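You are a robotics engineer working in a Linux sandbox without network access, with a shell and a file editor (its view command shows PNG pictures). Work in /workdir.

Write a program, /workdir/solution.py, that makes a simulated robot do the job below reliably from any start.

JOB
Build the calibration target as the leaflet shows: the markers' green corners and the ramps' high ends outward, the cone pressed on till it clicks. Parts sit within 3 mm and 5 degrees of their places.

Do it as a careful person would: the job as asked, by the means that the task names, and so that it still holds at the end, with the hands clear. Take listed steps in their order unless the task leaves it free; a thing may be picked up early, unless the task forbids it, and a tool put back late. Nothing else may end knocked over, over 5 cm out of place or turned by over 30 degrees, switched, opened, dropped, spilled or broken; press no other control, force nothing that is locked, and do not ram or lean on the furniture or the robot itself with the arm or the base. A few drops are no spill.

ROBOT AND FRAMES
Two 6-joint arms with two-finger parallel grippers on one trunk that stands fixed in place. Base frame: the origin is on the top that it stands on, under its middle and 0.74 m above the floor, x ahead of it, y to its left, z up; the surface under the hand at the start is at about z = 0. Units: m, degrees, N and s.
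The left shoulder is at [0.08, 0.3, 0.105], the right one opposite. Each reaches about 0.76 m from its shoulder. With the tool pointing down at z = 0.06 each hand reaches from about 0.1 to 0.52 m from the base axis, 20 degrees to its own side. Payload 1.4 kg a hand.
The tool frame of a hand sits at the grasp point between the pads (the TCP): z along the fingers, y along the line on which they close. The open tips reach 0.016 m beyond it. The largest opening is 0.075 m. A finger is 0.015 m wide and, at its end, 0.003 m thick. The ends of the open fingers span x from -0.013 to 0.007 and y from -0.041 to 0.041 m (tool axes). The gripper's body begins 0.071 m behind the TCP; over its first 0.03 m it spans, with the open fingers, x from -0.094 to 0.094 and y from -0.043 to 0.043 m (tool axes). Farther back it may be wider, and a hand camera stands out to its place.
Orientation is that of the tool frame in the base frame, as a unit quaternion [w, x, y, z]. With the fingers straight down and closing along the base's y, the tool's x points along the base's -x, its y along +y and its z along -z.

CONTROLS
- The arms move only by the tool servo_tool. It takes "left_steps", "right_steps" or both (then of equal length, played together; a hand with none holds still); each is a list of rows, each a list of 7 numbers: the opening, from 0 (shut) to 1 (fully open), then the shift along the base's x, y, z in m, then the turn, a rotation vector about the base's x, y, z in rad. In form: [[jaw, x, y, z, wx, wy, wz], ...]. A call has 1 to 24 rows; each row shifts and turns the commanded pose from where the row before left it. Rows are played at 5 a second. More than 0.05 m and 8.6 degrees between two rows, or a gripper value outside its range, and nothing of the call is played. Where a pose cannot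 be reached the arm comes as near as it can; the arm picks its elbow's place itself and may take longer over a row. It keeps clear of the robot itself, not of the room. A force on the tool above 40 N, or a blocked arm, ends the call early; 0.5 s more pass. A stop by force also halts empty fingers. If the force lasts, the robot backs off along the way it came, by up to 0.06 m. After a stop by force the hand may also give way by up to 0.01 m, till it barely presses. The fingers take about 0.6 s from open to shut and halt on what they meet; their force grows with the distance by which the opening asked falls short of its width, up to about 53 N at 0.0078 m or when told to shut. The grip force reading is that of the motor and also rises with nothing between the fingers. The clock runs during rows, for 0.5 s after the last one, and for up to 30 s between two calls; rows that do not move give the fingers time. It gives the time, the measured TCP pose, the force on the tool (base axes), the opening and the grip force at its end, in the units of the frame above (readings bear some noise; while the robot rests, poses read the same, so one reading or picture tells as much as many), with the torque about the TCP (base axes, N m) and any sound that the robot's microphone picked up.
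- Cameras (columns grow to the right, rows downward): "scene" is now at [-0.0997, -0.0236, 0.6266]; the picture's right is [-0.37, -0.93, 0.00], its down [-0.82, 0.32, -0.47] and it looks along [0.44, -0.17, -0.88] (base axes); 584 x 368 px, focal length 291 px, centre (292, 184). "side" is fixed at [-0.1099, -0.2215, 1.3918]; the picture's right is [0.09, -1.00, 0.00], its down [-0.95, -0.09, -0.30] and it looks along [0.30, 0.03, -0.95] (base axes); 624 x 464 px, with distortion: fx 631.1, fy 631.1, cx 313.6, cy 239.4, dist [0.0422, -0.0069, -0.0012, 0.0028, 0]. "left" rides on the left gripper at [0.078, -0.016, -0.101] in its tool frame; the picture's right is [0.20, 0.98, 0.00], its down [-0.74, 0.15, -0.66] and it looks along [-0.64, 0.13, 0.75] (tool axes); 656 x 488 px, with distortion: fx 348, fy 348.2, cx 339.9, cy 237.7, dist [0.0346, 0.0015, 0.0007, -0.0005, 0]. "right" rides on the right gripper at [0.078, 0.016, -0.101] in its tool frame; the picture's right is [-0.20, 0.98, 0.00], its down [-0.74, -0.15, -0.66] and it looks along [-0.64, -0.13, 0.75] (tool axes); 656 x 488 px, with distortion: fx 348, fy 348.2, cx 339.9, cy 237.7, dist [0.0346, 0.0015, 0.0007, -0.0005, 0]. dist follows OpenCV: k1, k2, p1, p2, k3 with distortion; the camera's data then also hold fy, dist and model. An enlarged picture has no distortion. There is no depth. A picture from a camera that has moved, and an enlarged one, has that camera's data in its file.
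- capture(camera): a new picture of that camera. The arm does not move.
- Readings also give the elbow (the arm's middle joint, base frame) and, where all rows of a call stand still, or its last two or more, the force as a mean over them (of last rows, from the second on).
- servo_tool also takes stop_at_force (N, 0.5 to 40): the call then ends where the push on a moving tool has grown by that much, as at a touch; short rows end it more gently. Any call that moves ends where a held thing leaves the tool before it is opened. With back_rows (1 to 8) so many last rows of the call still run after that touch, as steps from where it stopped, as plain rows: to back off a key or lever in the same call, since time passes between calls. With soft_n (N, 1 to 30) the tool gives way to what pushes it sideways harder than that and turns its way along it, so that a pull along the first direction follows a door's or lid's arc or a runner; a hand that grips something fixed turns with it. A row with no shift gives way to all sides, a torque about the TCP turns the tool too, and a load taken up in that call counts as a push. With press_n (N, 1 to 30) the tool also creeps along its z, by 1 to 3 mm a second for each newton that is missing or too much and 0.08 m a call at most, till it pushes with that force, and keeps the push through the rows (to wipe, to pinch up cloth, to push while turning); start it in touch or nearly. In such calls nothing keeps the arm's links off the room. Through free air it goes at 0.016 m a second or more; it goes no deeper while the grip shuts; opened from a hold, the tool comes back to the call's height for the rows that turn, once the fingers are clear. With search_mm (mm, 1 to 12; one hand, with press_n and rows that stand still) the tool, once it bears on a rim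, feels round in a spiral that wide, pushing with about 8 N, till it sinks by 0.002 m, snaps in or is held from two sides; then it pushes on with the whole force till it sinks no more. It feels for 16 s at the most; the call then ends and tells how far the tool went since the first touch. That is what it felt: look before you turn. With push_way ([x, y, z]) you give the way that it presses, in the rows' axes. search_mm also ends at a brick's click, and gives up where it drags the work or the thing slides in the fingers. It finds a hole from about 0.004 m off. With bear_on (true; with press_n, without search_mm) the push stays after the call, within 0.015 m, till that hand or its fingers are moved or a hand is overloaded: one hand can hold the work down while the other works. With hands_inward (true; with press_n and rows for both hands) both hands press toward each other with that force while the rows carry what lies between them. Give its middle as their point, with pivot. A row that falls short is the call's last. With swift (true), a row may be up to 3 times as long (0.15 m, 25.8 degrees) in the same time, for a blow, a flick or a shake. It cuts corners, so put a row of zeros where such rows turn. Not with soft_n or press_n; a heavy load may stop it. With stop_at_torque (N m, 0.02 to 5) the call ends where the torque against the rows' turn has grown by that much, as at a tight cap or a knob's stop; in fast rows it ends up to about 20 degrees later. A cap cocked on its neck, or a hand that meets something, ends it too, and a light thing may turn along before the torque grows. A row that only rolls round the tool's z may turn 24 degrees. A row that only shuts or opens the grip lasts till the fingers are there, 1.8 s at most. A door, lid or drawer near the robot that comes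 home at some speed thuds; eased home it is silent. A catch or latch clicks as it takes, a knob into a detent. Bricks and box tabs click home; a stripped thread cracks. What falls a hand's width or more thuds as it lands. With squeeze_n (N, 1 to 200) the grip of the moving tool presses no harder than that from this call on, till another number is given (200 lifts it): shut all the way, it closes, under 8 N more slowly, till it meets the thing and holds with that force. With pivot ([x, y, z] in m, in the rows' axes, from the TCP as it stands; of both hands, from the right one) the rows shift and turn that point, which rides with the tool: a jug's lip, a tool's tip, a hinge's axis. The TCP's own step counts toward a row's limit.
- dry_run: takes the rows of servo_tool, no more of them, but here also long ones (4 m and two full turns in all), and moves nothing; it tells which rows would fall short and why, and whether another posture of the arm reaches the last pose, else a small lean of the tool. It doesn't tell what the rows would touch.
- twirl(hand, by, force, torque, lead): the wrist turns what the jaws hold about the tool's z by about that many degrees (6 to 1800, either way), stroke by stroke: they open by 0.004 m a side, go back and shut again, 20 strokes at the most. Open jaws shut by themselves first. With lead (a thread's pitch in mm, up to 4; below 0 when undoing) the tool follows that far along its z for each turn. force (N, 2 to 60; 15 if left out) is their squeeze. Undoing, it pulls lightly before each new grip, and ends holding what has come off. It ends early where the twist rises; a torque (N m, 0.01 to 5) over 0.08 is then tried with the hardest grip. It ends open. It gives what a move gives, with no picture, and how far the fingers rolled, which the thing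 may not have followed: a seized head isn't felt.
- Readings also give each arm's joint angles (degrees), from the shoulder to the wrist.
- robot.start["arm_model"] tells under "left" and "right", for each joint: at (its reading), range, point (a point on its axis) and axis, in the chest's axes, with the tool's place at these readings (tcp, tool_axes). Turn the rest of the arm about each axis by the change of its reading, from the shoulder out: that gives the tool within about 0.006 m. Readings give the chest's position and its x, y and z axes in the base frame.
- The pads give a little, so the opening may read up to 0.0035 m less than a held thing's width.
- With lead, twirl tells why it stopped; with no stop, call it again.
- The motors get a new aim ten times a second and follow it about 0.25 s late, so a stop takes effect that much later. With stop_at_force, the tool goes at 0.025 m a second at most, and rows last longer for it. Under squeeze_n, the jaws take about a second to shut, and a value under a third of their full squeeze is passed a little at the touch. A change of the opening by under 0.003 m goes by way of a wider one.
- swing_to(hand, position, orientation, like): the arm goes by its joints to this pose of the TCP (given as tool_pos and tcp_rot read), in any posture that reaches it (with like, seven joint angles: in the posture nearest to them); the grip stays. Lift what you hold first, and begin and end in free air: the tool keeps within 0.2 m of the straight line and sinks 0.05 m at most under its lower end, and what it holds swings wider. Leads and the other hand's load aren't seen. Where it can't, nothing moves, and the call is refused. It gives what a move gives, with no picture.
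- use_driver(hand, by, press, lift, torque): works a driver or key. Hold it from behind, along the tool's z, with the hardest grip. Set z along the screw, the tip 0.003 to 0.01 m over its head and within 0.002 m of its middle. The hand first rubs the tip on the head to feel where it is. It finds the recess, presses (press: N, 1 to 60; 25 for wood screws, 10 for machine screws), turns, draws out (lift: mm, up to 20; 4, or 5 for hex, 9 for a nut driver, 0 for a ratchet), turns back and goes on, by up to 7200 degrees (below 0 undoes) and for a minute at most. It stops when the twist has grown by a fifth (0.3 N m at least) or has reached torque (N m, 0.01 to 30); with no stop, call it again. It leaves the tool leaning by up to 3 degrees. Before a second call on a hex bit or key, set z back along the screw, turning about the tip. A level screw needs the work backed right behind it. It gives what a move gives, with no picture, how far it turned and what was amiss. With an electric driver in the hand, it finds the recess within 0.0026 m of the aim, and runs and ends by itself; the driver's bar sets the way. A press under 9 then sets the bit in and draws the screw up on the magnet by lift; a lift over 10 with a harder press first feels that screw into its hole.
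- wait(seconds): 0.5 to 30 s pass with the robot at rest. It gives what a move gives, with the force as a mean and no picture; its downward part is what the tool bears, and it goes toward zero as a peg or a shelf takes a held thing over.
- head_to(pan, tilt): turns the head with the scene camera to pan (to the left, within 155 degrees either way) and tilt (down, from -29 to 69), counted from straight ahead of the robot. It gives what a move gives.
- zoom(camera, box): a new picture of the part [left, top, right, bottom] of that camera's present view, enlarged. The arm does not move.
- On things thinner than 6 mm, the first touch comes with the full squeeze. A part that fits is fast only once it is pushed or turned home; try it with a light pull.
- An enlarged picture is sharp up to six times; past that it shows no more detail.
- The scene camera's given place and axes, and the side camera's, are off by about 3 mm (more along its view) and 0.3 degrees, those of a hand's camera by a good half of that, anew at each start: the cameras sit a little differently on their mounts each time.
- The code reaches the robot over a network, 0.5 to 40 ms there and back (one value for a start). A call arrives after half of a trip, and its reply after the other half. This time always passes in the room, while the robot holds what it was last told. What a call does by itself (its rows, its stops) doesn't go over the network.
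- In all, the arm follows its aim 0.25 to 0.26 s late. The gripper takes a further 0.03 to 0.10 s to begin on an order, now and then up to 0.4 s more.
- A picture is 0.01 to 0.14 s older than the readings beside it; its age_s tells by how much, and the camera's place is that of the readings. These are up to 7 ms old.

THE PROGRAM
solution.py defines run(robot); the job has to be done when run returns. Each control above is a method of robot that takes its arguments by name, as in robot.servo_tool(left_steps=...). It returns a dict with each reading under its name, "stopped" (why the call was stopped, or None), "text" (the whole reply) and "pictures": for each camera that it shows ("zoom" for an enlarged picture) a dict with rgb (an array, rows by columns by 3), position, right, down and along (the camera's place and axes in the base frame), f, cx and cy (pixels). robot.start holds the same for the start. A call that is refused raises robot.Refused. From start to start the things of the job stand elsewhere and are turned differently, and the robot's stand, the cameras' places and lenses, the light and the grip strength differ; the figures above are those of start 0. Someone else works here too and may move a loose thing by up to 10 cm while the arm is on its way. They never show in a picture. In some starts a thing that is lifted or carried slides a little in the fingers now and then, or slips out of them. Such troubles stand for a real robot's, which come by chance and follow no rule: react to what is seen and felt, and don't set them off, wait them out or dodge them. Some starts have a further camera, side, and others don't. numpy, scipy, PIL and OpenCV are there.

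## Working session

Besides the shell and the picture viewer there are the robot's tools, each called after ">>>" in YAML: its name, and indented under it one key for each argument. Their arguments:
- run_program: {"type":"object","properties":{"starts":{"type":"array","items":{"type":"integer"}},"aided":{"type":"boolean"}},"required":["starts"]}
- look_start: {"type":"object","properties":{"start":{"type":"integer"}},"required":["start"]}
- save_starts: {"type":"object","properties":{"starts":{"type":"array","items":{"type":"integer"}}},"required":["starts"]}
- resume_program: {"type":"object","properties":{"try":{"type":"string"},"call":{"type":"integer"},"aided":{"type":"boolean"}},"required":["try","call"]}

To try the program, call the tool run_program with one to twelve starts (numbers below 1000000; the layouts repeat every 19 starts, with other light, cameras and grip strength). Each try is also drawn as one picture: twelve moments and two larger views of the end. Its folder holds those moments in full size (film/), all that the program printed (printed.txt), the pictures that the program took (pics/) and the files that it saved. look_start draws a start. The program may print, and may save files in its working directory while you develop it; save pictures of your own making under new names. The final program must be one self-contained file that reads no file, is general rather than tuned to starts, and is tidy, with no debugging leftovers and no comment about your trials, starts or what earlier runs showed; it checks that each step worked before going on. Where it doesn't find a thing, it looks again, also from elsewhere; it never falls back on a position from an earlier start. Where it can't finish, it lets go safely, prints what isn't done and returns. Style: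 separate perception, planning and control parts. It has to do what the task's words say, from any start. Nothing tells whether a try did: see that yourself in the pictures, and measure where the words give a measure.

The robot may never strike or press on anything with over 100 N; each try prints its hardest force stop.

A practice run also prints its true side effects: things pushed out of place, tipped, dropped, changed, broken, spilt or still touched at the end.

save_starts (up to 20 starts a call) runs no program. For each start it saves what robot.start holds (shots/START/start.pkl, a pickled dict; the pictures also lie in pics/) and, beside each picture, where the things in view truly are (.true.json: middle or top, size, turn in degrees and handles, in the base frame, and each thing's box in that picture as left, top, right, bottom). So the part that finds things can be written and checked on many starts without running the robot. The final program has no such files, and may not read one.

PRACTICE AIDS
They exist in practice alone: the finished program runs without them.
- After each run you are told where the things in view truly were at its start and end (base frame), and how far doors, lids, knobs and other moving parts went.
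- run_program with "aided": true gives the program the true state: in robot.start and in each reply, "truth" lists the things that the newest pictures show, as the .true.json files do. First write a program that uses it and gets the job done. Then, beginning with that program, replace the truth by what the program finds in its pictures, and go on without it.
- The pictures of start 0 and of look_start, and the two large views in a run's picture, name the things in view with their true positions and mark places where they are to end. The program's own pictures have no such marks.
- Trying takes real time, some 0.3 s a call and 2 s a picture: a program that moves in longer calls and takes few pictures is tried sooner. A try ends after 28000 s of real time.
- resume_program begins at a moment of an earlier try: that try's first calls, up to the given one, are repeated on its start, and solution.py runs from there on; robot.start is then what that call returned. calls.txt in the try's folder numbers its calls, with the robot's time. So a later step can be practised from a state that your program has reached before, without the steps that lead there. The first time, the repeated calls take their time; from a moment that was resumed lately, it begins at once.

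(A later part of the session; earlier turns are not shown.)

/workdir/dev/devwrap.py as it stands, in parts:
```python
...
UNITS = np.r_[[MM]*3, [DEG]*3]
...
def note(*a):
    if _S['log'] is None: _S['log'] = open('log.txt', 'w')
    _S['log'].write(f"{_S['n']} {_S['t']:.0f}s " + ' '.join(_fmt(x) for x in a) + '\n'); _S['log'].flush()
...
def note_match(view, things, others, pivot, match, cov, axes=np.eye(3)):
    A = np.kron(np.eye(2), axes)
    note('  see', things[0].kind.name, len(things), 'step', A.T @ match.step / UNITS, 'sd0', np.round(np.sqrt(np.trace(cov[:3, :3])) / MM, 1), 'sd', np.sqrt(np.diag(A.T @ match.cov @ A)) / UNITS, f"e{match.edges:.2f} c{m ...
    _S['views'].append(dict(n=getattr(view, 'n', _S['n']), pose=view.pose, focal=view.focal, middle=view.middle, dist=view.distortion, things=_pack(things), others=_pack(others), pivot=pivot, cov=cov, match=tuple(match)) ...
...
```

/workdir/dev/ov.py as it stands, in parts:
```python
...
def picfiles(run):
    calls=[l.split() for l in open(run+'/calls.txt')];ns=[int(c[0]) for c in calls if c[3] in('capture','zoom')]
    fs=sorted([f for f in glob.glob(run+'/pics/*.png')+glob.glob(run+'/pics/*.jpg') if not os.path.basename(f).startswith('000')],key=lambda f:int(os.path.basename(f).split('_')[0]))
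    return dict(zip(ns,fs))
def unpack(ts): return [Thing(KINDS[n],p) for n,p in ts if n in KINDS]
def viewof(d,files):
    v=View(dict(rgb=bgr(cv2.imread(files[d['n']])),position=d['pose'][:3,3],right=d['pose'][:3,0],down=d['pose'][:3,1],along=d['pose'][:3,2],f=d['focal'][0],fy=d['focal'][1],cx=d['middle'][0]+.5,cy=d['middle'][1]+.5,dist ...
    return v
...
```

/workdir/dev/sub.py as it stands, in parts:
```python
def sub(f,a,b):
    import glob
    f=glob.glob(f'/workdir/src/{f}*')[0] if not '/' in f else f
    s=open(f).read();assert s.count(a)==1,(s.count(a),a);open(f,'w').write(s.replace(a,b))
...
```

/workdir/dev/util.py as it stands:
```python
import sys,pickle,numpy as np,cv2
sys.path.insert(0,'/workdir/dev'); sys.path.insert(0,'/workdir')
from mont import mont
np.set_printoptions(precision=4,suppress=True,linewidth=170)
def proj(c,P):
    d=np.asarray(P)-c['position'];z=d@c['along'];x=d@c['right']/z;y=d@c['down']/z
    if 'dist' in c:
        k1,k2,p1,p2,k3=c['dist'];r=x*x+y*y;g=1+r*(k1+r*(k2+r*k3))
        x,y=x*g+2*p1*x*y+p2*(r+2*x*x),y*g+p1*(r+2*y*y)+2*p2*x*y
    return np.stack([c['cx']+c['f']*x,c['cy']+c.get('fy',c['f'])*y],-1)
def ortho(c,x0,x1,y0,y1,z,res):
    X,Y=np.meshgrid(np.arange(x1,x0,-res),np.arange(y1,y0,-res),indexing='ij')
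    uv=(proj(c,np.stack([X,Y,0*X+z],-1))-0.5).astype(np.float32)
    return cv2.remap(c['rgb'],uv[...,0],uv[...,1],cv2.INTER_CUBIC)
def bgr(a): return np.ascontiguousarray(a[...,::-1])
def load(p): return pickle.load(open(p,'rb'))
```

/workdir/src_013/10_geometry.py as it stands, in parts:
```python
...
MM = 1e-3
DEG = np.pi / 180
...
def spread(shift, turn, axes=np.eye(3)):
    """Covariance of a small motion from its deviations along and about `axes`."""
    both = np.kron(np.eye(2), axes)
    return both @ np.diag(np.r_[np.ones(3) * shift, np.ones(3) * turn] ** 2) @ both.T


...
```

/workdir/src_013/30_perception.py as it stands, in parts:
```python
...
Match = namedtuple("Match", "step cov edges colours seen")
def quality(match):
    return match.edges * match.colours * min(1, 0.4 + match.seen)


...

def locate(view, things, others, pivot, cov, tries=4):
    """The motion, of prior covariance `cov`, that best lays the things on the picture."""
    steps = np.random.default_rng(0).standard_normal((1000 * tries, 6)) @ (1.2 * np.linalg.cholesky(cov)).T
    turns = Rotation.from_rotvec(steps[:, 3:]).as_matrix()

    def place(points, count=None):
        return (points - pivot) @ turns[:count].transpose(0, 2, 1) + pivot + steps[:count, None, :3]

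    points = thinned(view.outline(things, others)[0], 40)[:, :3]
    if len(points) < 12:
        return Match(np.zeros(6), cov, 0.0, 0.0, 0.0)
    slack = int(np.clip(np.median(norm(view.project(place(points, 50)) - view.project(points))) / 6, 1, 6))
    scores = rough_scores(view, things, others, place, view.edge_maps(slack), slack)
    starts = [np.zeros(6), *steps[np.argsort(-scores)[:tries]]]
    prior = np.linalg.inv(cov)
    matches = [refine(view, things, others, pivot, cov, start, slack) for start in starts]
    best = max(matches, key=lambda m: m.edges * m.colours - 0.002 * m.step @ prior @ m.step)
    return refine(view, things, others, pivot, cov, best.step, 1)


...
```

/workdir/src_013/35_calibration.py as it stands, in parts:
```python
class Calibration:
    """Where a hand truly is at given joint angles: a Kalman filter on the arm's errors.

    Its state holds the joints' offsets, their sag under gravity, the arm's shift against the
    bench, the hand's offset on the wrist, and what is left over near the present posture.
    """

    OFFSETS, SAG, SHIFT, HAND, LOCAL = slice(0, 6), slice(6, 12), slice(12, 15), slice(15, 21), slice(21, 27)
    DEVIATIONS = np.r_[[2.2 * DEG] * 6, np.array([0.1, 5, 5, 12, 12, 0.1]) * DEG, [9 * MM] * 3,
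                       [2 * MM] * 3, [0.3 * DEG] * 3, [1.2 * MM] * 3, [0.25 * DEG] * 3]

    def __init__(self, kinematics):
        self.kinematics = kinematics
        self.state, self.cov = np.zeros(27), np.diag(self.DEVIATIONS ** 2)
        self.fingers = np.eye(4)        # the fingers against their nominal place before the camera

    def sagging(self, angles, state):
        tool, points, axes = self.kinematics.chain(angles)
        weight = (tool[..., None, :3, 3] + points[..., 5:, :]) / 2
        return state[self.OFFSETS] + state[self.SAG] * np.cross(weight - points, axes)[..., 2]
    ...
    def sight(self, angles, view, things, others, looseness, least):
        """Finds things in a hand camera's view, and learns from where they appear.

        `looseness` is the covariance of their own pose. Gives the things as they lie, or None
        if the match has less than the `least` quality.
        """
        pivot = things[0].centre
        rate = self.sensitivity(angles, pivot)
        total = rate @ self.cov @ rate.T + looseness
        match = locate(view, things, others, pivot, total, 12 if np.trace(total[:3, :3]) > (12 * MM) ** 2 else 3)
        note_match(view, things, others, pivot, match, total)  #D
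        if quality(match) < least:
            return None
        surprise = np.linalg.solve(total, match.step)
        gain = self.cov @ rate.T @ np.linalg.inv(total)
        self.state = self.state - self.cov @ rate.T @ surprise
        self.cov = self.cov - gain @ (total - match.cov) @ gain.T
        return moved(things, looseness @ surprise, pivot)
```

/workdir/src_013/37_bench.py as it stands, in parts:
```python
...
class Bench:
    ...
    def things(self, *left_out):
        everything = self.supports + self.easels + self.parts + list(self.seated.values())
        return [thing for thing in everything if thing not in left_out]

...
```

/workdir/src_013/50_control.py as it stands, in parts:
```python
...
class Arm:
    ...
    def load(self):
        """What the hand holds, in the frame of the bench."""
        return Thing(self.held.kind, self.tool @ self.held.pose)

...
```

```bash
cd /workdir && cat > dev/an15.py <<'EOF'
import re,glob,sys,numpy as np,collections
rows=collections.defaultdict(list)
for f in sorted(glob.glob(f'runs/{sys.argv[1]}_*/log.txt')):
    for l in open(f):
        m=re.match(r'(\d+) \d+s\s+see (.+?) (\d+) step \[(.*?)\] sd0 (\S+) sd .* e(\S+) c(\S+) s(\S+)',l)
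        if m:
            e,c,s=map(float,m.groups()[5:]); q=e*c*min(1,.4+s)
            rows[m[2],min(int(m[3]),2)].append((q,e,s,f.split('/')[1],m[1],m[4],m[5]))
for k,v in rows.items():
    q=np.array([r[0] for r in v]); e=np.array([r[1] for r in v])
    print(k,len(v),'q',np.round(np.percentile(q,[0,1,5,25,50,95]),2),'e',np.round(np.percentile(e,[0,1,5,25,50,95]),2))
    if 'plate' in k[0] or 'tray' in k[0] or 'stand' in k[0]:
        for r in sorted(v,key=lambda r:r[1]):
            if r[1]<float(sys.argv[2]) and 'start46' not in r[3]: print('   ',r)
EOF
python3 dev/an15.py 013 0.66
```

```text
('base plate', 2) 164 q [0.2  0.28 0.33 0.42 0.46 0.54] e [0.48 0.5  0.58 0.74 0.82 0.93]
    (0.2928, 0.48, 0.21, '013_start40', '299', '-1.36 1.50 0.08 0.03 0.15 0.13', '1.60')
    (0.31, 0.5, 0.22, '013_start39', '327', '-1.15 1.09 1.79 0.29 -0.02 -0.28', '2.50')
    (0.29500000000000004, 0.5, 0.19, '013_start39', '329', '-0.73 0.80 0.37 -0.01 0.21 0.21', '1.60')
    (0.33480000000000004, 0.54, 0.22, '013_start38', '303', '-2.59 0.38 4.74 0.05 -0.38 0.02', '2.50')
    (0.31860000000000005, 0.54, 0.19, '013_start38', '305', '-1.23 -0.02 0.62 0.08 -0.24 -0.08', '1.60')
    (0.32450000000000007, 0.55, 0.19, '013_start44', '343', '-0.77 0.94 0.18 0.06 0.12 0.20', '1.60')
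    (0.3591, 0.57, 0.23, '013_start40', '297', '0.41 0.47 2.08 0.33 -0.04 -0.10', '2.50')
    (0.2668, 0.58, 0.06, '013_start38', '117', '-1.23 -0.74 0.29 -0.04 0.03 0.19', '3.10')
    (0.3422, 0.58, 0.19, '013_start43', '269', '-0.32 0.44 0.99 -0.01 0.08 0.10', '1.60')
    (0.306, 0.6, 0.11, '013_start39', '410', '0.07 -0.68 0.42 -0.05 0.12 -0.13', '1.80')
    (0.42240000000000005, 0.64, 0.26, '013_start39', '19', '-0.10 0.12 -0.04 0.01 0.01 0.01', '0.5')
    (0.42900000000000005, 0.65, 0.26, '013_start39', '19', '4.49 5.47 1.74 1.75 -1.80 -2.92', '35.30')
    (0.403, 0.65, 0.22, '013_start44', '341', '0.83 0.34 1.64 0.31 -0.06 -0.10', '2.50')
('finger', 2) 60 q [0.65 0.65 0.67 0.7  0.72 0.78] e [0.65 0.65 0.67 0.7  0.72 0.78]
('spindle', 1) 92 q [0.12 0.13 0.44 0.65 0.69 0.82] e [0.12 0.13 0.44 0.65 0.69 0.82]
('base plate', 1) 1019 q [0.   0.27 0.35 0.45 0.55 0.81] e [0.   0.41 0.62 0.76 0.82 0.92]
    (0.0, 0.0, 0.0, '013_start45', '126', '0.00 0.00 0.00 0.00 0.00 0.00', '2.90')
    (0.1264, 0.32, 0.39, '013_start42', '154', '5.40 4.73 8.49 0.26 -0.68 0.20', '6.60')
    (0.12480000000000001, 0.32, 0.38, '013_start42', '159', '5.13 4.25 8.68 0.20 -0.66 0.20', '6.70')
    (0.12480000000000001, 0.32, 0.38, '013_start42', '164', '4.86 3.87 8.96 0.12 -0.67 0.18', '6.70')
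    (0.12705, 0.33, 0.37, '013_start42', '149', '6.25 3.40 8.83 0.20 -0.86 0.21', '6.70')
    (0.1564, 0.34, 0.06, '013_start40', '522', '0.13 -0.23 -0.13 -0.03 0.00 -0.03', '0.80')
    (0.13260000000000002, 0.34, 0.38, '013_start42', '146', '6.10 4.91 9.31 0.13 -0.78 0.26', '6.70')
    (0.235, 0.47, 0.1, '013_start40', '437', '-0.16 0.07 -0.04 0.02 0.03 -0.03', '0.70')
    (0.27540000000000003, 0.51, 0.14, '013_start40', '425', '0.45 -0.17 0.16 0.38 0.15 -0.23', '2.40')
    (0.32448, 0.52, 0.25, '013_start38', '453', '-0.80 0.21 1.03 0.09 0.15 0.02', '0.90')
    (0.265, 0.53, 0.1, '013_start43', '419', '0.09 -0.01 0.13 -0.01 0.01 0.01', '0.70')
    (0.27540000000000003, 0.54, 0.11, '013_start40', '431', '0.11 -0.02 0.26 0.02 0.05 -0.02', '0.70')
    (0.21600000000000003, 0.54, 0.1, '013_start43', '426', '-0.17 -0.09 0.48 -0.07 -0.00 -0.06', '1.20')
    (0.45360000000000006, 0.56, 0.41, '013_start47', '195', '-0.57 -0.10 -0.23 0.00 0.08 -0.04', '0.3')
    (0.39440000000000003, 0.58, 0.28, '013_start40', '461', '-0.07 -0.03 -0.21 0.01 0.03 -0.00', '0.4')
    (0.3074, 0.58, 0.13, '013_start41', '414', '0.07 0.13 0.09 0.23 0.12 -0.25', '2.40')
    (0.2958, 0.58, 0.11, '013_start47', '464', '-0.41 0.11 -0.15 -0.04 0.02 0.04', '0.70')
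    (0.3481, 0.59, 0.19, '013_start38', '268', '-0.10 -0.11 -0.24 -0.03 0.03 0.02', '0.90')
    (0.33630000000000004, 0.59, 0.17, '013_start38', '288', '0.48 -0.60 0.02 -0.03 -0.02 -0.02', '0.90')
    (0.3245, 0.59, 0.15, '013_start45', '403', '0.55 0.08 -0.02 0.07 0.00 0.03', '0.70')
    (0.38351999999999997, 0.6, 0.28, '013_start38', '449', '0.35 -0.36 -0.67 0.02 -0.02 -0.00', '0.5')
    (0.3942, 0.6, 0.33, '013_start38', '456', '0.23 0.26 -0.40 0.06 -0.05 -0.02', '1.20')
    (0.3172, 0.61, 0.12, '013_start43', '413', '0.94 -1.15 0.43 0.09 0.07 -0.07', '2.40')
    (0.3172, 0.61, 0.12, '013_start43', '416', '-0.77 0.18 0.06 0.03 -0.05 -0.07', '1.10')
    (0.33480000000000004, 0.62, 0.14, '013_start38', '418', '0.59 -0.44 0.36 0.09 0.08 -0.24', '2.40')
    (0.39208800000000005, 0.62, 0.28, '013_start38', '446', '-0.35 0.53 0.53 0.02 0.10 0.03', '0.80')
    (0.31, 0.62, 0.1, '013_start39', '456', '0.07 -0.25 0.12 -0.01 0.02 -0.01', '0.70')
    (0.3162, 0.62, 0.11, '013_start40', '434', '0.13 -0.05 0.37 0.04 0.04 -0.00', '0.80')
    (0.4032, 0.63, 0.24, '013_start38', '199', '-0.17 0.61 0.01 0.00 0.06 0.05', '0.5')
    (0.5481, 0.63, 0.47, '013_start38', '225', '-0.36 -0.11 0.56 0.18 -0.19 0.23', '2.70')
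    (0.5733, 0.63, 0.51, '013_start38', '241', '-0.40 0.01 0.23 0.03 0.00 0.07', '1.10')
    (0.3843, 0.63, 0.21, '013_start38', '261', '-0.35 0.42 0.22 0.07 0.02 0.02', '0.5')
    (0.36540000000000006, 0.63, 0.18, '013_start38', '298', '-0.18 0.25 0.10 0.00 0.04 -0.00', '1.10')
    (0.3276, 0.63, 0.12, '013_start40', '428', '-0.16 0.53 0.50 0.18 0.08 -0.30', '2.40')
    (0.5355000000000001, 0.63, 0.45, '013_start41', '335', '-1.03 0.38 -1.44 0.13 0.06 -0.02', '0.5')
    (0.3087, 0.63, 0.09, '013_start47', '129', '-0.23 0.22 -0.52 -0.07 -0.05 0.11', '1.80')
    (0.3456, 0.64, 0.14, '013_start38', '394', '-0.92 0.39 0.08 0.00 -0.08 0.06', '1.10')
    (0.3456, 0.64, 0.14, '013_start38', '397', '0.31 0.06 -0.01 0.03 -0.01 -0.04', '0.80')
    (0.3456, 0.64, 0.14, '013_start47', '452', '0.06 -0.08 0.18 0.15 0.13 -0.25', '2.40')
    (0.546, 0.65, 0.44, '013_start38', '231', '-0.17 -0.16 -0.23 -0.02 0.06 0.00', '0.4')
    (0.35100000000000003, 0.65, 0.14, '013_start41', '364', '0.47 -1.72 1.32 -0.12 0.10 0.14', '2.70')
('block tray', 1) 107 q [0.   0.   0.   0.56 0.64 0.82] e [0.   0.   0.   0.78 0.84 0.97]
    (0.0, 0.0, 0.0, '013_start38', '54', '0.00 0.00 0.00 0.00 0.00 0.00', '4.10')
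    (0.0, 0.0, 0.0, '013_start38', '56', '0.00 0.00 0.00 0.00 0.00 0.00', '3.20')
    (0.0, 0.0, 0.0, '013_start41', '118', '0.00 0.00 0.00 0.00 0.00 0.00', '2.90')
    (0.0, 0.0, 0.0, '013_start41', '120', '0.00 0.00 0.00 0.00 0.00 0.00', '2.60')
    (0.0, 0.0, 0.0, '013_start42', '79', '0.00 0.00 0.00 0.00 0.00 0.00', '4.70')
    (0.0, 0.0, 0.0, '013_start42', '81', '0.00 0.00 0.00 0.00 0.00 0.00', '3.30')
    (0.0, 0.0, 0.0, '013_start43', '51', '0.00 0.00 0.00 0.00 0.00 0.00', '4.10')
    (0.0, 0.0, 0.0, '013_start43', '53', '0.00 0.00 0.00 0.00 0.00 0.00', '3.20')
    (0.156, 0.3, 0.12, '013_start40', '58', '-1.48 -0.03 -0.05 -0.00 -0.04 -0.07', '1.80')
('large step disc', 1) 95 q [0.02 0.67 0.74 0.78 0.81 0.9 ] e [0.02 0.67 0.74 0.78 0.81 0.9 ]
('post tray', 2) 75 q [0.   0.   0.29 0.54 0.63 0.95] e [0.   0.   0.43 0.71 0.75 0.97]
    (0.0, 0.0, 0.0, '013_start39', '97', '0.00 0.00 0.00 0.00 0.00 0.00', '3.50')
    (0.0, 0.0, 0.0, '013_start39', '99', '0.00 0.00 0.00 0.00 0.00 0.00', '2.80')
    (0.0, 0.0, 0.0, '013_start41', '84', '0.00 0.00 0.00 0.00 0.00 0.00', '4.30')
    (0.0, 0.0, 0.0, '013_start41', '86', '0.00 0.00 0.00 0.00 0.00 0.00', '2.90')
    (0.550464, 0.61, 0.56, '013_start47', '161', '-1.65 -5.47 1.14 -1.55 1.81 1.61', '36.90')
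    (0.559488, 0.62, 0.56, '013_start47', '161', '-0.02 -0.08 0.03 -0.01 -0.00 -0.01', '0.5')
    (0.5166000000000001, 0.63, 0.42, '013_start47', '164', '-0.68 0.85 1.60 -0.20 -0.05 0.07', '4.10')
    (0.461538, 0.63, 0.34, '013_start47', '167', '-0.48 -0.80 -1.57 0.28 -0.05 -0.17', '3.80')
    (0.4672, 0.64, 0.33, '013_start38', '150', '-3.53 -0.25 -1.13 0.01 0.31 -0.14', '4.00')
('medium step disc', 1) 124 q [0.01 0.36 0.4  0.57 0.66 0.8 ] e [0.01 0.36 0.4  0.57 0.66 0.8 ]
('small step disc', 1) 96 q [0.45 0.5  0.57 0.67 0.7  0.82] e [0.45 0.5  0.57 0.67 0.7  0.82]
('cone', 1) 99 q [0.6  0.6  0.68 0.73 0.75 0.84] e [0.6  0.6  0.68 0.73 0.75 0.84]
('red ball post', 1) 174 q [0.51 0.53 0.58 0.72 0.79 0.89] e [0.51 0.53 0.58 0.72 0.79 0.89]
('post tray', 1) 73 q [0.   0.   0.   0.53 0.73 0.86] e [0.   0.   0.   0.73 0.87 0.96]
    (0.0, 0.0, 0.0, '013_start39', '168', '0.00 0.00 0.00 0.00 0.00 0.00', '7.60')
    (0.0, 0.0, 0.0, '013_start39', '170', '0.00 0.00 0.00 0.00 0.00 0.00', '4.10')
    (0.0, 0.0, 0.0, '013_start44', '191', '0.00 0.00 0.00 0.00 0.00 0.00', '7.10')
    (0.0, 0.0, 0.0, '013_start44', '193', '0.00 0.00 0.00 0.00 0.00 0.00', '3.70')
    (0.0, 0.0, 0.0, '013_start45', '160', '0.00 0.00 0.00 0.00 0.00 0.00', '6.30')
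    (0.0, 0.0, 0.0, '013_start45', '162', '0.00 0.00 0.00 0.00 0.00 0.00', '3.70')
    (0.3975, 0.53, 0.35, '013_start40', '205', '-1.69 0.07 0.58 0.11 -0.07 -0.10', '1.40')
    (0.4779, 0.59, 0.41, '013_start40', '203', '-1.28 0.82 5.55 0.07 -0.28 -0.16', '2.40')
    (0.61, 0.61, 0.64, '013_start38', '243', '-2.44 0.66 3.16 0.28 0.06 -0.10', '2.40')
    (0.4662, 0.63, 0.34, '013_start41', '299', '-1.63 0.17 0.90 0.09 -0.08 -0.14', '1.50')
    (0.65, 0.65, 0.66, '013_start40', '238', '-0.69 0.99 0.54 0.14 0.05 0.01', '1.40')
('yellow ball post', 1) 165 q [0.45 0.5  0.53 0.66 0.73 0.81] e [0.45 0.5  0.53 0.66 0.74 0.83]
('blue ball post', 1) 188 q [0.58 0.61 0.66 0.74 0.8  0.87] e [0.58 0.61 0.66 0.74 0.8  0.87]
('corner marker', 1) 352 q [0.47 0.58 0.6  0.65 0.71 0.81] e [0.58 0.59 0.64 0.7  0.73 0.81]
('ramp block', 1) 179 q [0.55 0.59 0.64 0.68 0.74 0.87] e [0.55 0.59 0.64 0.68 0.74 0.87]
('spindle stand', 1) 6 q [0.   0.   0.   0.   0.   0.59] e [0.   0.   0.   0.   0.   0.72]
    (0.0, 0.0, 0.0, '013_start40', '87', '0.00 0.00 0.00 0.00 0.00 0.00', '4.20')
    (0.0, 0.0, 0.0, '013_start40', '89', '0.00 0.00 0.00 0.00 0.00 0.00', '2.70')
    (0.0, 0.0, 0.0, '013_start47', '96', '0.00 0.00 0.00 0.00 0.00 0.00', '3.60')
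    (0.0, 0.0, 0.0, '013_start47', '98', '0.00 0.00 0.00 0.00 0.00 0.00', '2.60')
```

```bash
cd /workdir && cat runs/013_start42/log.txt | awk '$1>=118 && $1<=185' | cut -c1-190 | grep -v "thing\|   move\|tightness\|path height\|finger"
```

```text
118 164s search leaflet [[[0.4455 -0.077 0.] 0.78] [[0.4485 0.033 0.] 0.4638]]
118 164s seated? spindle at row 0, column 0 0.6983 0.5988 [0.2621 0.]
118 164s seated? large step disc at row 0, column 0 0.92 0.88 [0.4938 0.]
118 164s search medium step disc False [[[0.3621 0.1665 0.006] [0. 0. 1.00] 0.82] [[0.3696 0.1698 0.006] [0. 0. 1.00] 0.3304] [[0.2985 -0.5587 0.024] [0. 0. 1.00] 0.2698]]
118 164s plate [0.2827 -0.1995 0.] [0. 0. 0.1827]
118 164s INSPECT medium step disc [0.3621 0.1665 0.006] left 2.20
120 174s   see post tray 21 step [1.31 -20.96 1.14 -2.46 -0.68 -4.60] sd0 37.00 sd [0.16 0.14 0.29 0.05 0.12 0.03] e0.70 c0.99 s0.55
120 174s   see post tray 21 step [0.92 0.16 -0.28 0.01 -0.05 -0.01] sd0 0.70 sd [0.13 0.11 0.22 0.03 0.09 0.03] e0.70 c0.99 s0.55
123 182s   see post tray 21 step [5.67 -5.71 1.30 -0.82 -0.06 0.04] sd0 3.90 sd [0.19 0.09 0.21 0.05 0.10 0.04] e0.71 c0.99 s0.41
126 189s   see post tray 21 step [-2.64 3.63 -0.61 0.02 0.41 -0.11] sd0 3.90 sd [0.06 0.12 0.20 0.06 0.09 0.04] e0.73 c1.00 s0.36
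129 194s   see post tray 1 step [-7.86 0.97 -0.50 0.15 0.24 -0.08] sd0 3.40 sd [0.36 2.12 1.43 0.26 0.29 0.14] e0.99 c1.00 s0.12
129 194s identify [[[0.3621 0.1665 0.006] [0. 0. 1.00] False 0.83] [[0.3617 0.1709 0.006] [0. 0. 1.00] False 0.83] [[0.3621 0.1665 0.006] [0. 0. 1.00] False 0.83]]
130 194s   see post tray 1 step [-0.33 0.01 -0.04 0.01 0.01 -0.02] sd0 2.70 sd [0.36 2.13 1.44 0.26 0.29 0.12] e0.99 c1.00 s0.18
130 194s   see medium step disc 1 step [-0.06 4.03 -0.95 0.06 0.02 0.01] sd0 4.90 sd [0.35 0.17 0.58 0.25 0.27 3.00] e0.84 c1.00 s1.00
130 194s costs [[3.72]]
130 194s PLAN medium step disc at row 0, column 0 left cost 3.72 from [0.3618 0.1691 -0.] tilt 30 q [15.58 6.48 122.95 33.58 62.47 -60.46] real 499
132 202s   see post tray 1 step [4.19 1.04 -1.80 0.22 -0.74 0.23] sd0 4.10 sd [0.17 1.49 0.89 0.25 0.35 0.13] e0.92 c1.00 s0.43
132 202s identify [[[0.3618 0.1691 0.006] [-0. 0. 1.00] False 0.80] [[0.3618 0.1691 0.006] [-0. 0. 1.00] False 0.80] [[0.3619 0.1631 0.0056] [0. 0. 1.00] False 0.80]]
133 202s   see post tray 1 step [0.18 -0.35 -0.03 -0.00 -0.15 0.02] sd0 1.90 sd [0.16 1.49 0.83 0.23 0.31 0.11] e0.85 c1.00 s0.46
133 202s   see medium step disc 1 step [-0.09 -5.76 -0.76 -0.16 -0.14 0.05] sd0 4.60 sd [0.24 0.56 0.44 0.16 0.26 3.00] e0.75 c1.00 s1.00
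135 211s   see post tray 1 step [0.20 -0.08 -0.20 0.00 -0.06 0.04] sd0 1.70 sd [0.18 1.07 0.61 0.20 0.28 0.14] e0.95 c1.00 s0.29
135 211s   see medium step disc 1 step [-0.11 -0.36 -0.07 -0.02 -0.06 0.01] sd0 2.40 sd [0.21 0.49 0.30 0.19 0.22 1.51] e0.64 c1.00 s1.00
136 212s grasp error [-0.30 0.42 0.36 0.05 -0.08 -0.02]
137 214s closed 0.0424 60.10 [-0.11 0.39 0.32 0.07 -0.02 -0.06]
139 216s   see medium step disc 1 step [0.15 -0.01 -0.42 -0.32 -0.42 0.18] sd0 2.90 sd [0.13 0.06 0.21 0.52 0.15 0.87] e0.52 c1.00 s0.88
140 216s   see medium step disc 1 step [0.06 -0.05 -0.62 -0.44 1.02 0.27] sd0 8.70 sd [0.19 0.14 0.28 1.56 0.21 2.57] e0.41 c1.00 s0.88
141 216s   see medium step disc 1 step [-0.03 -0.04 -0.58 -0.35 0.93 0.22] sd0 23.10 sd [0.28 0.33 0.41 4.12 0.27 6.84] e0.43 c1.00 s0.88
141 216s LANDING 2.87 [0.2827 -0.1995 0.042] [0. 0. 1.00]
143 221s   see medium step disc 1 step [-0.08 -0.02 -0.23 -0.03 1.33 0.02] sd0 2.90 sd [0.20 0.08 0.28 0.55 0.18 0.86] e0.38 c1.00 s0.88
144 221s   see medium step disc 1 step [-0.19 0.03 -0.14 -0.00 1.22 -0.00] sd0 8.70 sd [0.24 0.13 0.35 1.55 0.20 2.57] e0.40 c1.00 s0.88
145 221s   see medium step disc 1 step [0.09 -0.09 -0.52 -0.19 1.35 0.13] sd0 23.10 sd [0.27 0.29 0.40 4.12 0.26 6.85] e0.42 c1.00 s0.88
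146 221s   see base plate 1 step [6.10 4.91 9.31 0.13 -0.78 0.26] sd0 6.70 sd [0.27 0.75 0.38 0.18 0.22 0.22] e0.34 c0.50 s0.38
148 224s   see medium step disc 1 step [0.05 0.08 0.35 0.21 -1.30 -0.13] sd0 1.40 sd [0.13 0.05 0.20 0.29 0.14 0.44] e0.59 c1.00 s0.88
149 224s   see base plate 1 step [6.25 3.40 8.83 0.20 -0.86 0.21] sd0 6.70 sd [0.25 0.72 0.36 0.17 0.22 0.22] e0.33 c0.50 s0.37
149 224s align error [-0.96 2.35 -4.86 1.51 0.86 0.00]
151 225s   see medium step disc 1 step [-0.01 -0.01 0.02 0.03 -0.05 -0.02] sd0 1.40 sd [0.13 0.05 0.21 0.29 0.15 0.44] e0.58 c1.00 s0.88
152 225s   see medium step disc 1 step [-0.23 -0.02 -0.10 -0.17 1.20 0.10] sd0 4.30 sd [0.20 0.09 0.29 0.79 0.17 1.29] e0.38 c1.00 s0.88
153 225s   see medium step disc 1 step [-0.18 -0.02 -0.17 -0.10 1.23 0.06] sd0 11.60 sd [0.22 0.15 0.33 2.07 0.20 3.43] e0.43 c1.00 s0.88
154 225s   see base plate 1 step [5.40 4.73 8.49 0.26 -0.68 0.20] sd0 6.60 sd [0.24 0.83 0.37 0.17 0.23 0.21] e0.32 c0.50 s0.39
154 225s align error [0.21 -0.79 -5.46 0.07 0.18 -0.00]
156 227s   see medium step disc 1 step [-0.00 -0.00 0.01 0.03 0.01 -0.02] sd0 1.40 sd [0.13 0.05 0.21 0.29 0.15 0.44] e0.57 c1.00 s0.88
157 227s   see medium step disc 1 step [-0.23 -0.02 -0.10 -0.17 1.24 0.10] sd0 4.30 sd [0.20 0.09 0.29 0.79 0.17 1.29] e0.40 c1.00 s0.88
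158 227s   see medium step disc 1 step [-0.13 -0.02 -0.24 -0.12 1.28 0.07] sd0 11.60 sd [0.22 0.15 0.32 2.07 0.20 3.43] e0.44 c1.00 s0.88
159 227s   see base plate 1 step [5.13 4.25 8.68 0.20 -0.66 0.20] sd0 6.70 sd [0.24 0.79 0.36 0.17 0.22 0.21] e0.32 c0.50 s0.38
159 227s align error [-0.54 1.46 -4.93 0.22 0.11 -0.00]
161 229s   see medium step disc 1 step [-0.01 0.01 0.00 -0.03 -0.00 0.01] sd0 1.40 sd [0.13 0.05 0.21 0.29 0.15 0.44] e0.58 c1.00 s0.88
162 229s   see medium step disc 1 step [-0.19 -0.02 -0.13 -0.18 1.28 0.11] sd0 4.30 sd [0.20 0.08 0.28 0.79 0.18 1.29] e0.40 c1.00 s0.88
163 229s   see medium step disc 1 step [-0.14 -0.02 -0.26 -0.07 1.23 0.05] sd0 11.60 sd [0.23 0.15 0.34 2.06 0.19 3.43] e0.44 c1.00 s0.88
164 229s   see base plate 1 step [4.86 3.87 8.96 0.12 -0.67 0.18] sd0 6.70 sd [0.25 0.76 0.35 0.17 0.22 0.22] e0.32 c0.50 s0.38
164 229s align error [-0.63 1.75 -4.80 0.48 0.23 -0.00]
165 232s stage 0.027 0.0405 [2.40 -7.10 5.50]
167 233s   see medium step disc 1 step [0.01 -0.01 -0.01 0.02 0.03 -0.01] sd0 1.40 sd [0.13 0.05 0.20 0.29 0.15 0.44] e0.58 c1.00 s0.88
168 233s   see base plate 1 step [12.74 -2.38 4.16 -0.29 -0.42 0.24] sd0 6.80 sd [0.15 0.21 0.18 0.11 0.14 0.12] e0.81 c1.00 s0.38
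168 233s set False [9.64 3.33 -36.87 1.95 0.56 0.00]
171 236s   see medium step disc 1 step [0.01 -0.00 0.01 0.00 -0.01 -0.00] sd0 1.40 sd [0.13 0.05 0.21 0.29 0.14 0.44] e0.56 c1.00 s0.88
172 236s   see medium step disc 1 step [-0.16 -0.03 -0.13 -0.17 1.32 0.11] sd0 4.30 sd [0.19 0.08 0.28 0.80 0.18 1.29] e0.39 c1.00 s0.88
173 236s   see medium step disc 1 step [-0.15 -0.02 -0.19 -0.15 1.28 0.09] sd0 11.60 sd [0.22 0.15 0.32 2.07 0.20 3.43] e0.42 c1.00 s0.88
174 236s   see base plate 1 step [0.78 0.72 -0.15 0.01 0.00 0.01] sd0 1.20 sd [0.14 0.19 0.17 0.10 0.12 0.10] e0.83 c1.00 s0.37
174 236s align error [0.72 -0.99 -4.94 0.22 0.22 -0.00]
176 238s   see medium step disc 1 step [-0.01 0.01 0.00 0.03 -0.03 -0.02] sd0 1.40 sd [0.13 0.05 0.21 0.29 0.15 0.44] e0.57 c1.00 s0.88
177 238s   see medium step disc 1 step [-0.23 -0.00 -0.06 -0.09 1.32 0.06] sd0 4.30 sd [0.20 0.09 0.29 0.79 0.18 1.29] e0.40 c1.00 s0.88
178 238s   see medium step disc 1 step [-0.13 -0.02 -0.21 -0.23 1.31 0.14] sd0 11.60 sd [0.22 0.14 0.32 2.07 0.20 3.43] e0.42 c1.00 s0.88
179 238s   see base plate 1 step [0.03 0.14 -0.20 0.03 0.03 -0.01] sd0 0.4 sd [0.12 0.16 0.14 0.08 0.10 0.08] e0.82 c1.00 s0.37
179 238s align error [0.19 -1.47 -3.28 -0.01 0.11 -0.00]
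181 240s   see medium step disc 1 step [-0.01 0.01 0.03 -0.04 0.01 0.02] sd0 1.40 sd [0.13 0.05 0.21 0.29 0.15 0.44] e0.55 c1.00 s0.88
182 240s   see medium step disc 1 step [-0.19 -0.02 -0.18 -0.05 1.26 0.03] sd0 4.30 sd [0.22 0.09 0.31 0.79 0.17 1.29] e0.40 c1.00 s0.88
183 240s   see medium step disc 1 step [-0.19 0.01 -0.17 -0.06 1.29 0.03] sd0 11.60 sd [0.24 0.15 0.34 2.06 0.19 3.43] e0.44 c1.00 s0.88
184 240s   see base plate 1 step [-0.03 -0.07 0.13 -0.02 0.02 -0.05] sd0 0.4 sd [0.11 0.15 0.13 0.07 0.09 0.07] e0.83 c1.00 s0.38
184 240s align error [0.04 -2.05 -1.28 -0.39 0.02 -0.00]
```

```bash
cd /workdir && cat dev/ov.py; cat dev/lib.py; cat runs/013_start40/log.txt | awk '$1>=295 && $1<=300' | cut -c1-190
```

```text
# overlay: python3 dev/ov.py rundir out cols scale n1 n2 ...
import sys,os,json;sys.path.insert(0,'/workdir/dev')
from lib import *
KINDS={k.name:k for k in [PLATE,LEAFLET,PALM]+TRAYS+PART_KINDS};KINDS['finger1']=FINGERS[1];KINDS['finger-1']=FINGERS[-1]
def picfiles(run):
    calls=[l.split() for l in open(run+'/calls.txt')];ns=[int(c[0]) for c in calls if c[3] in('capture','zoom')]
    fs=sorted([f for f in glob.glob(run+'/pics/*.png')+glob.glob(run+'/pics/*.jpg') if not os.path.basename(f).startswith('000')],key=lambda f:int(os.path.basename(f).split('_')[0]))
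    return dict(zip(ns,fs))
def unpack(ts): return [Thing(KINDS[n],p) for n,p in ts if n in KINDS]
def viewof(d,files):
    v=View(dict(rgb=bgr(cv2.imread(files[d['n']])),position=d['pose'][:3,3],right=d['pose'][:3,0],down=d['pose'][:3,1],along=d['pose'][:3,2],f=d['focal'][0],fy=d['focal'][1],cx=d['middle'][0]+.5,cy=d['middle'][1]+.5,dist=d['dist']))
    return v
if __name__=='__main__':
    run=sys.argv[1];L=load(run+'/log.pkl');F=picfiles(run);ims=[];labs=[]
    for n in map(int,sys.argv[5:]):
        im=cv2.imread(F[n])
        for d in L['views']:
            if d['n']==n: im=draw(viewof(d,F),moved(unpack(d['things']),d['match'][0],d['pivot']),im,others=unpack(d['others']))
        ims.append(im);labs.append(str(n))
    mont(ims,sys.argv[2],int(sys.argv[3]),float(sys.argv[4]),labs)
import glob,sys
sys.path.insert(0,'/workdir/dev')
from util import *
for _f in sorted(glob.glob('/workdir/src/*.py')):
    exec(compile(open(_f).read(),_f,'exec'),globals())
def draw(view,things,im=None,col=(0,255,0),others=None,k=1):
    if im is None:
        im=bgr(view.rgb).copy()
        if k!=1: im=cv2.resize(im,None,fx=k,fy=k,interpolation=cv2.INTER_CUBIC)
    for t in things:
        c=view.outline([t],others)[0]
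        for p in (view.project(c[:,:3])+.5)*k-.5:
            x,y=int(round(p[0])),int(round(p[1]))
            if 0<=x<im.shape[1] and 0<=y<im.shape[0]: im[y,x]=col
    return im
exec(compile(open('/workdir/dev/devwrap.py').read(),'devwrap','exec'),globals())
_S['log']=sys.stdout
def note_view(*a): pass
295 336s   see base plate 1 step [0.68 -0.62 0.24 -0.03 -0.07 -0.10] sd0 1.20 sd [0.44 0.40 0.64 0.15 0.18 0.13] e0.91 c1.00 s0.14
295 336s   see red ball post 1 step [0.61 0.05 -0.81 0.06 -0.01 0.01] sd0 2.70 sd [0.54 0.21 0.78 0.24 0.40 1.51] e0.55 c1.00 s1.00
295 336s released [0.86 0.0462]
295 336s costs [[1.14]]
295 336s PLAN yellow ball post at row -1, column 0 right cost 1.14 from [0.2209 0.0281 0.018] tilt 5 q [62.53 26.81 88.95 60.01 89.62 2.22] real 758
295 336s path height 0.1496 detour 0
295 336s tightness 0
296 340s     move 209.20 err [-2.61 1.89 1.09 0.37 0.17 0.11] dq [0.33 -0.15 -0.04 -0.06 -0.30 0.26] +++--+
297 340s   see base plate 2 step [0.41 0.47 2.08 0.33 -0.04 -0.10] sd0 2.50 sd [0.46 0.11 0.61 0.13 0.18 0.09] e0.57 c1.00 s0.23
297 340s   see yellow ball post 1 step [0.79 -0.20 -0.23 0.02 -0.09 0.01] sd0 4.30 sd [0.21 0.23 0.33 0.13 0.17 3.00] e0.50 c1.00 s1.00
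298 342s     move 27.10 err [0.05 1.45 1.43 0.31 0.04 0.04] dq [0.02 -0.02 -0.33 0.08 -0.19 -0.01] -++-+-
299 342s   see base plate 2 step [-1.36 1.50 0.08 0.03 0.15 0.13] sd0 1.60 sd [0.43 0.10 0.59 0.12 0.16 0.09] e0.48 c1.00 s0.21
299 342s   see yellow ball post 1 step [-1.52 1.62 -0.33 0.01 -0.07 0.00] sd0 2.40 sd [0.23 0.30 0.43 0.16 0.18 1.51] e0.55 c1.00 s1.00
300 344s     move 8.30 err [-0.56 0.16 -0.92 0.28 -0.07 0.22] dq [0.07 -0.25 0.56 -0.60 -0.08 -0.15] +++-++
300 344s grasp error [0.54 -0.16 0.83 -0.30 0.07 -0.22]
```

```bash
cd /workdir && cat > dev/t_wide.py <<'EOF'
import sys,time;sys.path.insert(0,'/workdir/dev')
from ov import *
for run in sorted(glob.glob('runs/013_*')):
    L=load(run+'/log.pkl');F=picfiles(run)
    for d in L['views']:
        m=Match(*d['match'])
        name=d['things'][0][0]
        if not any(k in name for k in('plate','tray','stand')): continue
        if m.edges*m.colours>0.62 or m.seen==0: continue
        if 'start46' in run and d['n']>230: continue
        if d['n'] not in F: print('no pic',run,d['n']); continue
        v=viewof(d,F);t=time.time()
        w=locate(v,unpack(d['things']),unpack(d['others']),d['pivot'],d['cov']+spread(5*MM,0.6*DEG),12)
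        print(run[-7:],d['n'],name,len(d['things']),f"e{m.edges:.2f} c{m.colours:.2f} s{m.seen:.2f} -> e{w.edges:.2f} c{w.colours:.2f} s{w.seen:.2f}",np.round((w.step-m.step)/UNITS,1),round(time.time()-t,1))
EOF
python3 dev/t_wide.py
```

```text
start38 117 base plate 2 e0.58 c1.00 s0.06 -> e0.71 c1.00 s0.06 [-0.2  2.2 -2.6  0.3 -0.   0. ] 0.4
start38 243 post tray 1 e0.61 c1.00 s0.64 -> e0.74 c1.00 s0.64 [-0.   0.2  2.2 -0.9 -1.  -0.1] 0.4
start38 268 base plate 1 e0.59 c1.00 s0.19 -> e0.60 c1.00 s0.19 [ 0.1  0.2 -0.  -0.   0.2  0.1] 0.4
start38 288 base plate 1 e0.59 c1.00 s0.17 -> e0.70 c1.00 s0.17 [ 0.3 -0.4  0.1  0.   0.1  0. ] 0.4
start38 303 base plate 2 e0.54 c1.00 s0.22 -> e0.60 c1.00 s0.22 [-0.4 -0.   0.   0.2 -0.5 -0.1] 0.4
start38 305 base plate 2 e0.54 c1.00 s0.19 -> e0.59 c1.00 s0.19 [-0.2  0.  -0.7  0.3 -0.4 -0. ] 0.5
start38 431 base plate 1 e0.74 c0.83 s0.11 -> e0.74 c0.80 s0.11 [-1.4 -0.1  0.7  0.1  0.  -0.1] 0.4
start38 446 base plate 1 e0.62 c0.93 s0.28 -> e0.62 c0.93 s0.28 [-0.1  0.1 -0.1  0.   0.1  0. ] 0.6
start38 449 base plate 1 e0.60 c0.94 s0.28 -> e0.64 c0.92 s0.28 [ 0.1  0.1 -0.2  0.   0.  -0. ] 0.6
start38 453 base plate 1 e0.52 c0.96 s0.25 -> e0.55 c1.00 s0.24 [-0.   0.3  0.   0.1  0.1 -0. ] 0.5
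start38 456 base plate 1 e0.60 c0.90 s0.33 -> e0.60 c0.91 s0.33 [-0.   0.2  0.   0.1 -0.  -0. ] 0.6
start39 327 base plate 2 e0.50 c1.00 s0.22 -> e0.65 c1.00 s0.22 [-2.5  0.1  1.6  0.3 -0.9  0.2] 0.4
start39 329 base plate 2 e0.50 c1.00 s0.19 -> e0.67 c1.00 s0.20 [-3.   0.1  0.   0.5 -0.9  0.1] 0.4
start39 410 base plate 2 e0.60 c1.00 s0.11 -> e0.76 c1.00 s0.11 [-1.7 -0.3 -0.5 -0.2  1.   0.4] 0.4
start39 456 base plate 1 e0.62 c1.00 s0.10 -> e0.83 c1.00 s0.09 [ 1.2 -0.2 -0.5 -0.1 -0.1 -0.1] 0.4
start39 463 base plate 1 e0.76 c0.80 s0.07 -> e0.67 c1.00 s0.07 [-6.  -0.1  1.6 -0.2 -0.5  0.1] 0.4
start40 58 block tray 1 e0.30 c1.00 s0.12 -> e0.88 c1.00 s0.12 [ 0.1 -0.6  1.  -0.   0.  -0.1] 0.2
start40 203 post tray 1 e0.59 c1.00 s0.41 -> e0.75 c1.00 s0.40 [-0.5 -1.1  0.9  0.3  0.3 -0.3] 0.3
start40 205 post tray 1 e0.53 c1.00 s0.35 -> e0.66 c1.00 s0.35 [-0.2  0.6  0.2  0.3  0.1 -0. ] 0.3
start40 297 base plate 2 e0.57 c1.00 s0.23 -> e0.59 c1.00 s0.22 [-2.5 -0.2  2.7  0.1 -1.1  0.1] 0.4
start40 299 base plate 2 e0.48 c1.00 s0.21 -> e0.62 c1.00 s0.21 [-2.9 -0.   0.8  0.4 -0.9  0.1] 0.4
start40 425 base plate 1 e0.51 c1.00 s0.14 -> e0.55 c1.00 s0.14 [ 0.1 -0.1  0.2 -0.1  0.2 -0.3] 0.4
start40 431 base plate 1 e0.54 c1.00 s0.11 -> e0.53 c1.00 s0.11 [-0.3 -0.1  0.5 -0.   0.2  0. ] 0.4
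start40 434 base plate 1 e0.62 c1.00 s0.11 -> e0.67 c1.00 s0.11 [-0.5 -0.2  0.7  0.1  0.3  0.1] 0.4
start40 437 base plate 1 e0.47 c1.00 s0.10 -> e0.53 c1.00 s0.10 [-0.4  0.2  0.1 -0.   0.1 -0.2] 0.4
start40 444 base plate 1 e0.69 c0.83 s0.12 -> e0.71 c0.80 s0.11 [-0.8  0.   0.3  0.  -0.  -0.1] 0.4
start40 461 base plate 1 e0.58 c1.00 s0.28 -> e0.77 c1.00 s0.28 [-0.1 -1.  -0.1  0.1  0.  -0. ] 0.6
start40 522 base plate 1 e0.34 c1.00 s0.06 -> e0.65 c1.00 s0.07 [ 0.7  0.2  0.7 -0.1  0.   0.1] 0.3
start41 22 base plate 21 e0.79 c0.50 s0.10 -> e0.79 c0.50 s0.10 [-0.  0. -0. -0. -0.  0.] 1.9
start41 414 base plate 1 e0.58 c1.00 s0.13 -> e0.60 c1.00 s0.13 [-0.3 -0.1  0.1 -0.1  0.  -0.2] 0.5
start41 450 base plate 1 e0.71 c0.83 s0.11 -> e0.74 c0.80 s0.11 [-0.5 -0.   0.3  0.1  0.  -0.1] 0.4
start42 146 base plate 1 e0.34 c0.50 s0.38 -> e0.83 c1.00 s0.40 [ 7.6 -6.4 -4.9 -0.4  0.5  0. ] 0.5
start42 149 base plate 1 e0.33 c0.50 s0.37 -> e0.82 c1.00 s0.40 [ 7.6 -5.1 -4.2 -0.5  0.4  0. ] 0.5
start42 154 base plate 1 e0.32 c0.50 s0.39 -> e0.82 c1.00 s0.41 [ 7.7 -6.4 -4.6 -0.5  0.3 -0. ] 0.5
start42 159 base plate 1 e0.32 c0.50 s0.38 -> e0.82 c1.00 s0.41 [ 7.6 -6.2 -4.6 -0.5  0.4 -0. ] 0.5
start42 164 base plate 1 e0.32 c0.50 s0.38 -> e0.83 c1.00 s0.41 [ 7.6 -6.  -4.5 -0.5  0.4 -0. ] 0.5
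start42 547 base plate 1 e0.77 c0.80 s0.07 -> e0.81 c0.80 s0.07 [-0.3 -0.2  0.3 -0.1  0.  -0.1] 0.4
start43 269 base plate 2 e0.58 c1.00 s0.19 -> e0.63 c1.00 s0.19 [-3.3  0.1 -0.2  0.7 -1.   0.2] 0.4
start43 413 base plate 1 e0.61 c1.00 s0.12 -> e0.62 c1.00 s0.12 [ 0.3 -0.1 -0.1 -0.   0.  -0.1] 0.5
start43 416 base plate 1 e0.61 c1.00 s0.12 -> e0.66 c1.00 s0.12 [ 1.8  0.2 -1.  -0.1 -0.1 -0. ] 0.6
start43 419 base plate 1 e0.53 c1.00 s0.10 -> e0.54 c1.00 s0.11 [ 0.1  0.1  0.1 -0.   0.   0.1] 0.4
start43 426 base plate 1 e0.54 c0.80 s0.10 -> e0.58 c0.80 s0.11 [-0.9 -0.1  0.4 -0.  -0.  -0.2] 0.4
start44 343 base plate 2 e0.55 c1.00 s0.19 -> e0.62 c1.00 s0.19 [-2.9  0.1 -0.3  0.6 -0.9  0.1] 0.4
start45 403 base plate 1 e0.59 c1.00 s0.15 -> e0.76 c1.00 s0.15 [ 0.2 -0.3  0.4  0.2 -0.2 -0. ] 0.4
start45 445 base plate 1 e0.71 c0.83 s0.12 -> e0.71 c0.83 s0.12 [-0.4 -0.   0.3  0.1  0.1  0. ] 0.5
start46 201 base plate 1 e0.37 c1.00 s0.47 -> e0.82 c1.00 s0.49 [ 0.  -9.9  0.1 -0.6  0.   0. ] 0.5
start46 204 base plate 1 e0.42 c1.00 s0.48 -> e0.82 c1.00 s0.49 [ 0.1 -9.7  0.1 -0.3  0.1 -0. ] 0.5
start46 207 base plate 1 e0.44 c1.00 s0.48 -> e0.83 c1.00 s0.51 [ 0.1 -9.4  0.1 -0.3  0.1 -0. ] 0.6
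start46 214 base plate 1 e0.44 c1.00 s0.49 -> e0.82 c1.00 s0.50 [-0.  -9.6  0.  -0.3  0.  -0. ] 0.7
start46 218 base plate 1 e0.42 c1.00 s0.49 -> e0.82 c1.00 s0.49 [ 0.  -9.7  0.  -0.3  0.1 -0.1] 0.5
start46 225 base plate 1 e0.44 c1.00 s0.49 -> e0.82 c1.00 s0.50 [ 0.1 -9.4  0.1 -0.3  0.1 -0. ] 0.5
start46 229 base plate 1 e0.42 c1.00 s0.49 -> e0.82 c1.00 s0.49 [ 0.1 -9.4  0.1 -0.2  0.1 -0. ] 0.5
start47 161 post tray 21 e0.61 c0.94 s0.56 -> e0.61 c0.94 s0.56 [ 0. -0. -0. -0. -0. -0.] 2.3
start47 161 post tray 21 e0.62 c0.94 s0.56 -> e0.61 c0.94 s0.56 [-0. -0.  0.  0.  0.  0.] 2.3
start47 195 base plate 1 e0.56 c1.00 s0.41 -> e0.76 c1.00 s0.41 [-0.4 -0.2 -0.1  0.   0.1 -0. ] 0.6
start47 464 base plate 1 e0.58 c1.00 s0.11 -> e0.68 c1.00 s0.11 [ 0.1  0.2  0.  -0.2  0.   0.2] 0.4
start47 471 base plate 1 e0.70 c0.83 s0.12 -> e0.71 c0.83 s0.12 [ 0.   0.   0.1 -0.   0.1 -0. ] 0.4
```

```bash
cd /workdir && cat dev/sub.py && python3 - <<'EOF'
import sys; sys.path.insert(0,'dev')
from sub import *
sub('35','''        total = rate @ self.cov @ rate.T + looseness
        match = locate(view, things, others, pivot, total, 12 if np.trace(total[:3, :3]) > (12 * MM) ** 2 else 3)
        note_match(view, things, others, pivot, match, total)  #D
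''','''        total = rate @ self.cov @ rate.T + looseness
        match = locate(view, things, others, pivot, total)
        if not things[0].kind.holds and match.seen > 0.2 and match.edges * match.colours < 0.52:
            wide = total + rate @ self.SURPRISE @ rate.T
            note_match(view, things, others, pivot, match, total)  #D
            if quality(second := locate(view, things, others, pivot, wide)) > 1.4 * quality(match):
                match, total, self.cov = second, wide, self.cov + self.SURPRISE
                note("WIDER")  #D
        note_match(view, things, others, pivot, match, total)  #D
''')
sub('35','''[1.2 * MM] * 3, [0.25 * DEG] * 3]
''','''[1.2 * MM] * 3, [0.25 * DEG] * 3]
    SURPRISE = np.pad(spread(5 * MM, 0.6 * DEG), (LOCAL.start, 0))     # allowed for if a fixture fits badly
''')
sub('30','''def locate(view, things, others, pivot, cov, tries=4):
    """The motion, of prior covariance `cov`, that best lays the things on the picture."""
''','''def locate(view, things, others, pivot, cov, tries=None):
    """The motion, of prior covariance `cov`, that best lays the things on the picture."""
    tries = tries or int(np.clip(1.4 * np.sqrt(np.trace(cov[:3, :3])) / MM, 4, 16))
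''')
EOF
grep -n "locate(" src/*.py
```

```text
def sub(f,a,b):
    import glob
    f=glob.glob(f'/workdir/src/{f}*')[0] if not '/' in f else f
    s=open(f).read();assert s.count(a)==1,(s.count(a),a);open(f,'w').write(s.replace(a,b))
def between(f,a,b,new):
    import glob
    f=glob.glob(f'/workdir/src/{f}*')[0] if not '/' in f else f
    s=open(f).read();assert s.count(a)==1,(s.count(a),a);i=s.index(a);j=s.index(b,i+1) if b else len(s);open(f,'w').write(s[:i]+new+s[j:])
src/30_perception.py:240:def locate(view, things, others, pivot, cov, tries=None):
src/30_perception.py:275:    match = locate(view, [thing], others, thing.centre, freedom, 2)
src/30_perception.py:379:    matches = [locate(view, [thing], others, thing.centre, freedom, 2) for view, others in sightings]
src/35_calibration.py:63:        match = locate(view, things, others, pivot, total)
src/35_calibration.py:67:            if quality(second := locate(view, things, others, pivot, wide)) > 1.4 * quality(match):
src/50_control.py:199:        match = locate(view, fingers, [], view.eye, spread(1.7 * MM, 0.17 * DEG))
src/50_control.py:209:        match = locate(view, [load], others, pivot, cov)
```

```bash
cd /workdir && cat > dev/t_sp.py <<'EOF'
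import sys,time;sys.path.insert(0,'/workdir/dev')
from ov import *
run='runs/013_start42';L=load(run+'/log.pkl');F=picfiles(run)
for d in L['views']:
    if d['n'] in (37,38,39):
        m=Match(*d['match']);v=viewof(d,F);t=time.time()
        w=locate(v,unpack(d['things']),unpack(d['others']),d['pivot'],d['cov'])
        print(d['n'],f"e{m.edges:.2f} c{m.colours:.2f} s{m.seen:.2f} -> e{w.edges:.2f} c{w.colours:.2f} s{w.seen:.2f}",np.round((w.step)/UNITS,1),round(time.time()-t,1))
EOF
python3 dev/t_sp.py; rm -f view/*; python3 dev/ov.py runs/013_start42 view/a.png 2 0.8 37 39 56 57
```

```text
37 e0.12 c1.00 s0.59 -> e0.12 c1.00 s0.59 [0.1 0.3 0.7 0.6 0.1 0. ] 0.2
38 e0.31 c1.00 s0.43 -> e0.62 c1.00 s0.83 [ -1.   -0.2 -25.1   0.2   0.1   0. ] 0.4
39 e0.38 c1.00 s0.27 -> e0.49 c1.00 s0.83 [ -0.1   0.4 -25.7   0.7  -1.    0. ] 0.5
```

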